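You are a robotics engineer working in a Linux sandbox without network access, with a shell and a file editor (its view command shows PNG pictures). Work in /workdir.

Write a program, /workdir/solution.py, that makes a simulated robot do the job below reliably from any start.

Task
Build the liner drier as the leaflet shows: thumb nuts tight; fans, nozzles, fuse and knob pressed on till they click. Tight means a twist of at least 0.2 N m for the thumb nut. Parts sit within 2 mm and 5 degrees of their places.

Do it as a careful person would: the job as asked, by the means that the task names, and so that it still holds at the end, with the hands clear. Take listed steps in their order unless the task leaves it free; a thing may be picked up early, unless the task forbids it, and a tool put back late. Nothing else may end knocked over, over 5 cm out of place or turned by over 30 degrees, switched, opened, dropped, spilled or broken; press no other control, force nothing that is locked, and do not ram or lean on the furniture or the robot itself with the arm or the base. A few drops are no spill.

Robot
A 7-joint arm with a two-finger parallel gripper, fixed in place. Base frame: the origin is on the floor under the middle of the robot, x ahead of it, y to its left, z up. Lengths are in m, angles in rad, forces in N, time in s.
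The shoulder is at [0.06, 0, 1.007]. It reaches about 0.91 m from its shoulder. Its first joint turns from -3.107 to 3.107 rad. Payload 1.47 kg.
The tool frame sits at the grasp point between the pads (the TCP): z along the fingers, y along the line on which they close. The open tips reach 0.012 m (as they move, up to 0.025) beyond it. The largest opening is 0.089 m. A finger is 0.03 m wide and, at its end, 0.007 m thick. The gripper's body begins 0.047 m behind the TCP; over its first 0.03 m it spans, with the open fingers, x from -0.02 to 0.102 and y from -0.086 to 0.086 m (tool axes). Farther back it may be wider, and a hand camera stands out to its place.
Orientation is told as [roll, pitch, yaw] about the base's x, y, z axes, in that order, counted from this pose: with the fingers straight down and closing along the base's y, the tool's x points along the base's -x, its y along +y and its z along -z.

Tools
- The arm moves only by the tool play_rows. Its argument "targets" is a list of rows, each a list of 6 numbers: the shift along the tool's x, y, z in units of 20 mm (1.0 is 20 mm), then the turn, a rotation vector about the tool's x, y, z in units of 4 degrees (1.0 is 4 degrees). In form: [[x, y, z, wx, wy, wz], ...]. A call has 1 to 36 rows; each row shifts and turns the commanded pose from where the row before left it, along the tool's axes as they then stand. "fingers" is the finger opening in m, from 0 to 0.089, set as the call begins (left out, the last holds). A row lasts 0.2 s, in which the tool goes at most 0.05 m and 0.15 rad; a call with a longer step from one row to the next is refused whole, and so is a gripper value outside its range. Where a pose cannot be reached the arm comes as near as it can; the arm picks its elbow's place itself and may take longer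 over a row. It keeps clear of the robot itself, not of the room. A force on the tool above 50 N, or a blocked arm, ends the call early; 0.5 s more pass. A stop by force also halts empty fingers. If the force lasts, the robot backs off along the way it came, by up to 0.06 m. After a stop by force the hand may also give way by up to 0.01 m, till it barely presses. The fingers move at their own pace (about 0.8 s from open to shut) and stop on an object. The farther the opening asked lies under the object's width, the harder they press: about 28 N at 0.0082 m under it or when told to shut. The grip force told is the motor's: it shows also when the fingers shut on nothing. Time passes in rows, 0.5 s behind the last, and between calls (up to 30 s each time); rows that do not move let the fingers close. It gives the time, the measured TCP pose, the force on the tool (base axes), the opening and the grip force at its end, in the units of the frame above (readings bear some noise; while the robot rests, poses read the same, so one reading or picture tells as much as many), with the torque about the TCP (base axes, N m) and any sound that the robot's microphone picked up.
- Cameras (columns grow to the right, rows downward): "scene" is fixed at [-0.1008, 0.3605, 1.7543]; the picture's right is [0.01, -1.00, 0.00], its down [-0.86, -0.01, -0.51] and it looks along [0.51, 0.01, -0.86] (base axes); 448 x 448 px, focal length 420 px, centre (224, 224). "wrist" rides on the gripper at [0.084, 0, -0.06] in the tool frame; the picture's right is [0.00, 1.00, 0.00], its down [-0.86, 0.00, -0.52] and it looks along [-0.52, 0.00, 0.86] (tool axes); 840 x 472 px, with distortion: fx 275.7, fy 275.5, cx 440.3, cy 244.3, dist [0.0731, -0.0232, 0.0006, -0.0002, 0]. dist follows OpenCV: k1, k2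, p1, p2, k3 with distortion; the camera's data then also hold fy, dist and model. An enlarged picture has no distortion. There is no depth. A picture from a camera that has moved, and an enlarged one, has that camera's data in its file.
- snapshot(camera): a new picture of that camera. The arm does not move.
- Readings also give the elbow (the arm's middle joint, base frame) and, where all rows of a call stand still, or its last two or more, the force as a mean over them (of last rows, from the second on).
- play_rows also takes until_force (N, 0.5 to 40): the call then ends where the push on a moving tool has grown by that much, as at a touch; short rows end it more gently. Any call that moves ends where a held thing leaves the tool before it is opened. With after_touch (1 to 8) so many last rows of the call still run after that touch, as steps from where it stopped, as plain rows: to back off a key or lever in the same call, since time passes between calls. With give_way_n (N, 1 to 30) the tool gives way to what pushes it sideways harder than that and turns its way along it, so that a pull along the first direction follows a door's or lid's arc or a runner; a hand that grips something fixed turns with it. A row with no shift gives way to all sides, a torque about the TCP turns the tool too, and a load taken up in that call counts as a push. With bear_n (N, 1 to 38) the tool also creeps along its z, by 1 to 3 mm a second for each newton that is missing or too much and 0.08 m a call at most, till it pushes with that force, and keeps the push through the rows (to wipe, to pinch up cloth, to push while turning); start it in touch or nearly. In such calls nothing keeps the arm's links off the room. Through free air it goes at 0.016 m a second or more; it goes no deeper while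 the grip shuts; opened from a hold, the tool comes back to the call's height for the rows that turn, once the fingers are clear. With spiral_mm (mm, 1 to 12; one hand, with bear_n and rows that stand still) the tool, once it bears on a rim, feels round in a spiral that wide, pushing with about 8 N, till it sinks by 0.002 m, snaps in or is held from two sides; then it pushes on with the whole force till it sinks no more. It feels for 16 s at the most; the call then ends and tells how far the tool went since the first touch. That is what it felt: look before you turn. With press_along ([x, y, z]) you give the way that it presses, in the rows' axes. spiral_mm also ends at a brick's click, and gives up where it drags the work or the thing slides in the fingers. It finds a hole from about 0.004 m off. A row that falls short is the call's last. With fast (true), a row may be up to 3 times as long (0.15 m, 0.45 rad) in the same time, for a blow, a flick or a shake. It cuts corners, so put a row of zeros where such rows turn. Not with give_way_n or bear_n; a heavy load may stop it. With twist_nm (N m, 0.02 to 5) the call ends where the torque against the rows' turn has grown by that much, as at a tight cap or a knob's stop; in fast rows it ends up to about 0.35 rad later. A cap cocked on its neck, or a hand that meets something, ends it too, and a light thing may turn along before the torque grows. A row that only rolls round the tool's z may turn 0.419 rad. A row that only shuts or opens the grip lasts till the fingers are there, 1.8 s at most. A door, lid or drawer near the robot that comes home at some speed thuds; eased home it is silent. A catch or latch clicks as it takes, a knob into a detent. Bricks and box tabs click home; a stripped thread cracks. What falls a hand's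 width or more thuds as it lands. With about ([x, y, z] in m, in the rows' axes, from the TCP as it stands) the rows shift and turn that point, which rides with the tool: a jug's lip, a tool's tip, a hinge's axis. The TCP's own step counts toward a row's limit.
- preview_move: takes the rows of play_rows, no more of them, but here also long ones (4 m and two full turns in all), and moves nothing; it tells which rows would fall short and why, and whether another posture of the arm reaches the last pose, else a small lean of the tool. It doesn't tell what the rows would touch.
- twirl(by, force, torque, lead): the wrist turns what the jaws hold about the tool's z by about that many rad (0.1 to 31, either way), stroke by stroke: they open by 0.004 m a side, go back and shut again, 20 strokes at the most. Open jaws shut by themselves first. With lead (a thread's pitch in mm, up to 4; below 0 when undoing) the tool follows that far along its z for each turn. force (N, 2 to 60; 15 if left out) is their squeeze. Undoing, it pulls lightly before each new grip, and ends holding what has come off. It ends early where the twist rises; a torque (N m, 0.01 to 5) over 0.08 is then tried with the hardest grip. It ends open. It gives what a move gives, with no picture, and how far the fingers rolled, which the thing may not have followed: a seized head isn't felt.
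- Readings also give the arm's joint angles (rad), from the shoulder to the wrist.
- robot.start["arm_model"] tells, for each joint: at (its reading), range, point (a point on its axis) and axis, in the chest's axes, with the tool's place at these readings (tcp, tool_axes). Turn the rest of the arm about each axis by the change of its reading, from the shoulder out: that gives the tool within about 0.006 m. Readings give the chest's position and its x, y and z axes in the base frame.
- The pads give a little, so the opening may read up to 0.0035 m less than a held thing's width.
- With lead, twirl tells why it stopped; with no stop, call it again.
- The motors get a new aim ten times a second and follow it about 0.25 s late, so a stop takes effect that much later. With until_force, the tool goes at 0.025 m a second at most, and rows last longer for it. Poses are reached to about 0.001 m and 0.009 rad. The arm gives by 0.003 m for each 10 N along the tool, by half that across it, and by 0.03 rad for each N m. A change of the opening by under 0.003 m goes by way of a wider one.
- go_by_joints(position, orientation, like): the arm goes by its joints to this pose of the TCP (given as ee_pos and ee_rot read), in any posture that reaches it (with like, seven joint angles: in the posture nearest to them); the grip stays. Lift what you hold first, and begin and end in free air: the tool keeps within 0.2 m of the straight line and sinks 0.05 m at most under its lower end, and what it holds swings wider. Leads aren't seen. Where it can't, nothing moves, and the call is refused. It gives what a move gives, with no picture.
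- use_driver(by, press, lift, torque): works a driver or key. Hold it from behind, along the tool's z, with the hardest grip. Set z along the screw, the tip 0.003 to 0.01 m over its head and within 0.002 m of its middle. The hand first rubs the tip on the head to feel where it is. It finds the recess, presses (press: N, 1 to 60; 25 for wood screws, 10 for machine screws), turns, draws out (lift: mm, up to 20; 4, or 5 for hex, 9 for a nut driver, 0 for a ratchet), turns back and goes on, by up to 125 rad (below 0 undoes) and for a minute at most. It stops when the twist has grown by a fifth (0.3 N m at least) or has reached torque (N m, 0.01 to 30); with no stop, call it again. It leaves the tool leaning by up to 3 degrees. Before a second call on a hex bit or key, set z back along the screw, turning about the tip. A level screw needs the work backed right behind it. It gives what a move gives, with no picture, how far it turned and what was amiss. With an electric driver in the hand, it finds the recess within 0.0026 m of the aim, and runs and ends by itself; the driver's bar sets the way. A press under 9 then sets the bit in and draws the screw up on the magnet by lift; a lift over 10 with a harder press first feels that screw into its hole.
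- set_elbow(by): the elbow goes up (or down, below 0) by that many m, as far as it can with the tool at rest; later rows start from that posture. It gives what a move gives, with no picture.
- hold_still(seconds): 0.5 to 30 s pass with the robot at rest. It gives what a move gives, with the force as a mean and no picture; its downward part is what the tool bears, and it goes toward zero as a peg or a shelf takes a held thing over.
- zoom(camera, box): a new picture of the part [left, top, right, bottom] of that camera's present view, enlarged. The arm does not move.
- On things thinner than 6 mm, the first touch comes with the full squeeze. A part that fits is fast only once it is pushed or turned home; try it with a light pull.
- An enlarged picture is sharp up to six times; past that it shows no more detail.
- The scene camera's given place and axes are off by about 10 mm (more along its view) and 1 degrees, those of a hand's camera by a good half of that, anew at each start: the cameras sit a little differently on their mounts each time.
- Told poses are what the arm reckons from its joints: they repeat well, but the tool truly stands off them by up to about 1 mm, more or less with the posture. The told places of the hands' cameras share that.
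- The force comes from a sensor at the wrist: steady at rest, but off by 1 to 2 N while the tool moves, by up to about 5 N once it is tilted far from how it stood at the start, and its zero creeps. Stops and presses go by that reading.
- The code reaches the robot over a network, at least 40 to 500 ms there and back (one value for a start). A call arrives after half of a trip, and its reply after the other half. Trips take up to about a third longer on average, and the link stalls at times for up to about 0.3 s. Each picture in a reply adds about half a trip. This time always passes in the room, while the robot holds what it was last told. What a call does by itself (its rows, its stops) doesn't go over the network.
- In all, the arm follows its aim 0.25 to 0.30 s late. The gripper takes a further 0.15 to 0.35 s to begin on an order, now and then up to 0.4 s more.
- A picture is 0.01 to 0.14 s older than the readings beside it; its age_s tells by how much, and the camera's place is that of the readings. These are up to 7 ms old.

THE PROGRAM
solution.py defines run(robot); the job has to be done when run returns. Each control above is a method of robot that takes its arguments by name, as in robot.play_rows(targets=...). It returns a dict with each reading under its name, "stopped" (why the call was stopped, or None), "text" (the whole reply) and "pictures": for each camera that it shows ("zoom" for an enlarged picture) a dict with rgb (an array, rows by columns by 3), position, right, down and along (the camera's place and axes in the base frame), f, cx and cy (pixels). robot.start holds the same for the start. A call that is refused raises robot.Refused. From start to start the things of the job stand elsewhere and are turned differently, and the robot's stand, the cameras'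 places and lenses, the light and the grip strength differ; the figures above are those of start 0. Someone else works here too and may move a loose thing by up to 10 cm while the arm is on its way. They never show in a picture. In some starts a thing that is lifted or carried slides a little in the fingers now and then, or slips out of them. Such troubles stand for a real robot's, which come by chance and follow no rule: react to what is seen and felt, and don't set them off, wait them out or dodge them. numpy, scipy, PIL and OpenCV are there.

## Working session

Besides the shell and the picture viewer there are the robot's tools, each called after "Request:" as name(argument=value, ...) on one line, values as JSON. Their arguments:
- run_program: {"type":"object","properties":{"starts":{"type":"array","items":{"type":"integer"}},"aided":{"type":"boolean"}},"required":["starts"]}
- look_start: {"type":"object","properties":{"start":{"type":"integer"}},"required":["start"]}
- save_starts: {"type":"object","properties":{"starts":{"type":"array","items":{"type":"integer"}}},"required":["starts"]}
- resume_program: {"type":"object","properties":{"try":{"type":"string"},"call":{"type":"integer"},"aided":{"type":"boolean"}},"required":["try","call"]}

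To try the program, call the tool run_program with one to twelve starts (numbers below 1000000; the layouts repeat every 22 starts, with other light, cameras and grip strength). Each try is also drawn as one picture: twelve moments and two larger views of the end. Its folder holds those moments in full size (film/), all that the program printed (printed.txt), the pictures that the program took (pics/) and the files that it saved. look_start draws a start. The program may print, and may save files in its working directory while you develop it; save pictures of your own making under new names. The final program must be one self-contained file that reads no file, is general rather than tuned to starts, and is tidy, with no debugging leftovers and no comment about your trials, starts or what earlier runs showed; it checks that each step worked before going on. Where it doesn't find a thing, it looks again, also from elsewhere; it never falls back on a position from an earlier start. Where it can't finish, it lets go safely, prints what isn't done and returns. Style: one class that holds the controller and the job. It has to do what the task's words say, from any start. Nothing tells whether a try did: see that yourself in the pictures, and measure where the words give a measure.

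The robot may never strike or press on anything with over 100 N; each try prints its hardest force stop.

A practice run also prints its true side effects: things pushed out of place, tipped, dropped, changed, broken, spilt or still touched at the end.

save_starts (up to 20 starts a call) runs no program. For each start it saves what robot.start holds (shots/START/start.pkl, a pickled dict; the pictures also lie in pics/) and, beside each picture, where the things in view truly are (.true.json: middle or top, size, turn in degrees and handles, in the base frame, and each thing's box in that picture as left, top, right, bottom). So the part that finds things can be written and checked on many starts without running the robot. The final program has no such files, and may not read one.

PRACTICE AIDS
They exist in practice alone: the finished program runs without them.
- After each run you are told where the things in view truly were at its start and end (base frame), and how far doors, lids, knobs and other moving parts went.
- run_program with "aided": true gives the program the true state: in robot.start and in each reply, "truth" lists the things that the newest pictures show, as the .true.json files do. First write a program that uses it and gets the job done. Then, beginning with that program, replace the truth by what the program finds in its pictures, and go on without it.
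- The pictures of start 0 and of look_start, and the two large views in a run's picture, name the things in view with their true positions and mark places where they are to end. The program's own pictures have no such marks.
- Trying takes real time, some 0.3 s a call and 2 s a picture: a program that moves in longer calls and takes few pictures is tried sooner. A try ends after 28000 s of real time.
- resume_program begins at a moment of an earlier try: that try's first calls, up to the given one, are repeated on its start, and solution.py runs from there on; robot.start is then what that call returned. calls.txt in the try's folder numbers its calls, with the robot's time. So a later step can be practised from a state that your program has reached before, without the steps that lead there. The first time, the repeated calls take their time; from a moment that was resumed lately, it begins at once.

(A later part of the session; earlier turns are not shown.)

```bash
cd /workdir && ./S 018 | fold -w 4000
```

```text
## 018_start30
 scan 19; [0 mot @27] FAKE DROP at [447.36 109.11 834.41] base frame [-78.17 -113.75 49.09]; #39  {'heard': 'thud'}; !! motor: the part has slipped out of the fingers; review 44 gone [] new [('motor', 0.45, [454.0, 117.0, 740.0], 0)] missing []; sp; [2 fan @90] sp*; b8[-2,-1,8]; [3 fan @117] FAKE DROP at [527.55 305.14 839. ] base frame [100.84 -0.57 54.06]; !! fan: the part has slipped out of the fingers; MAKE FAST 132; touch*; [5 duc @161] FAKE DROP at [398.59 497.25 849.31] base frame [107.19 230.72 64.47]; !! duct: the part has slipped out of the fingers; review 178 gone [] new [('duct', 0.68, [413.0, 513.0, 743.0], 7)] missing []; [6 cla @201] plan none; shoved 208; review 212 gone ['thumb nut'] new [('thumb nut', 0.58, [750.0, -38.0, 748.0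], 0)] missing ['clamp bar']; review 214 gone [] new [('clamp bar', 0.43, [729.0, -248.0, 748.0], 0)] missing []; MOVED share 0.63 [-0.79 -0.14 -7.41] [-0. -0.2 -0. ] tilt 0.2; MOVED share 0.55 [-0.16 0.11 7.51] [-0.1 0.3 0.1] tilt 0.0; MOVED share 0.65 [0.33 0.03 -7.12] [0.4 -0.2 -0.1] tilt 0.4; MOVED share 0.55 [-0.16 0.05 7.61] [-0.5 0.3 0.1] tilt 0.0; MOVED share 0.64 [0.08 0.09 -7.41] [0.1 -0.3 -0.1] tilt 0.3; MOVED share 0.57 [-0.12 0.01 7.4 ] [-0.3 0.2 0.1] tilt 0.0; MOVED share 0.64 [-0.1 0.33 -7.3 ] [0.5 -0.3 -0.1] tilt 0.6; MOVED share 0.56 [-0.21 0.05 7.51] [-0.3 0.2 0.1] tilt 0.0; MOVED share 0.63 [0.1 0.02 -7.32] [0.3 -0.2 -0.1] tilt 0.4; [7 thu @272] sp; FAKE half screw; tw; LOW base share 0.48; inspect NOT thum share 0.53 [-0.21 -0.26 3.5 ] [0.5 1.4 0.1] tilt 1.5; inspect NOT thum share 0.51 [-0. -0.89 5.01] [0.5 -1.4 0.1] tilt 1.3; MAKE FAST 306; tw; tw!; [8 thu @313] plan1.38 r0.27 l14; FAKE DROP at [664.84 -36.81 779.94] base frame [14.46 -358.73 -5.3 ]; !! thumb nut: the part has slipped out of the fingers; review 331 gone [] new [('thumb nut', 0.61, [665.0, -37.0, 748.0], 0)] missing []; sp; tw; tw; tw!; [9 kno @359] FAKE no press; INSERT FAILED at call 380; FAKE no press; INSERT FAILED at call 389; FAKE no press; INSERT FAILED at call 397; put down 405; FAKE no press; INSERT FAILED at call 426; touch*; FAKE no press; [10 fus @437] FAKE no press; INSERT FAILED at call 458; FAKE no press; INSERT FAILED at call 469; FAKE no press; INSERT FAILED at call 477; put down 483; FAKE no press; FAKE no press; FAKE no press; inspect NOT fuse share 0.77 [-0.83 -0.37 7.43] [-0.1 0.1 0.2] tilt 0.3; inspect NOT fuse share 0.75 [0.03 -0.1 8.81] [0.2 -0.4 0.9] tilt 0.4; MAKE FAST 513; b12[-2,0,9]*; [11 fil @521] plan0.26L r0.39 l0; FAKE DROP at [456.35 271.76 876.87] base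 frame [23.41 13.52 91.79]; !! filter: the part has slipped out of the fingers; review 538 gone [] new [] missing ['filter']; review 540 gone [] new [] missing ['filter']; scan 558; review 558 gone [] new [] missing ['filter']; scan 582; review 582 gone [] new [('filter', 0.75, [502.0, 244.0, 790.0], 42)] missing []; plan4.29L r0.50 l12; plan4.85L r0.51 l23; SLID share 0.22 [-11. -2.9 -14.6] [8.4 -23.8 5.7]; SLID share 0.34 [-8.2 -8. -6.1] [5.8 -12.1 9.7]; INSERT FAILED at call 598; !! filter: the arm didn't get where it was sent; SLID share 0.47 [-2.2 -3. 10.4] [-6.5 7.3 8.2]; INSERT FAILED at call 604; SLID share 0.63 [1. -1.4 6.8] [-1.4 6.3 2. ]; put down 610; [13 hea @656] SLID share 0.08 [-2.8 0.7 -6.3] [0.5 -13. 0.1]; #667 row 1: the held thing left the tool; !! heater barrel: the part has slipped out of the fingers; review 671 gone [] new [('heater barrel', 0.63, [628.0, 121.0, 744.0], 11)] missing []; [14 noz @691] FAKE no press; FAKE no press; FAKE no press; FAKE no press; INSERT FAILED at call 712; FAKE no press; FAKE no press; FAKE no press; FAKE no press; INSERT FAILED at call 720; FAKE no press; INSERT FAILED at call 731; put down 737; FAKE no press; FAKE no press; FAKE no press; FAKE no press; INSERT FAILED at call 758; FAKE no press; INSERT FAILED at call 769; FAKE no press; FAKE no press; FAKE no press; FAKE no press; INSERT FAILED at call 780; put down 785; review 787 gone ['nozzle'] new [] missing ['
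nozzle']; review 791 gone [] new [] missing ['nozzle']; review 793 gone [] new [] missing ['nozzle']; scan 811; review 811 gone [] new [] missing ['nozzle']; scan 835; review 835 gone [] new [] missing ['nozzle']; plan2.63 r0.79 l20; review 837 gone [] new [] missing ['nozzle']; #846 row 14: the held thing left the tool; !! nozzle: the part has slipped out of the fingers; review 850 gone [] new [('nozzle', 0.62, [696.0, 121.0, 748.0], 0)] missing ['nozzle']; review 852 gone [] new [] missing ['nozzle']; scan 870; review 870 gone [] new [] missing ['nozzle']; scan 894; review 894 gone [] new [('nozzle', 0.35, [298.0, 506.0, 752.0], 17)] missing []; FAKE no press; FAKE no press; FAKE no press; inspect NOT nozz share 0.09 [0.34 -0.46 -6.96] [1.5 -0.6 0.2] tilt 1.5; LOW base share 0.42; inspect NOT nozz share 0.24 [-1.25 -0.1 -21.15] [0.7 6.1 0.2] tilt 6.3; inspect NOT nozz share 0.10 [0.37 -0.77 0.35] [0.4 -0. 0.2] tilt 0.4; LOW base share 0.43; inspect NOT nozz share 0.24 [-1.19 -0.37 -21.51] [0.3 5.8 0.2] tilt 5.9; review 935 gone [] new [] missing ['nozzle']; review 939 gone [] new [] missing ['nozzle']; scan 958; review 958 gone [] new [] missing ['nozzle']; scan 982; review 982 gone [] new [] missing ['nozzle']; review 984 gone ['nozzle'] new [] missing ['nozzle']; review 988 gone [] new [] missing ['nozzle']; review 990 gone [] new [] missing ['nozzle']; scan 1008; review 1008 gone [] new [] missing ['nozzle']; scan 1032; review 1032 gone [] new [] missing ['nozzle']; !! Stopped: no nozzle is to be found.; !! Not in place: nozzle, nozzle.; end cpu 225;
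```

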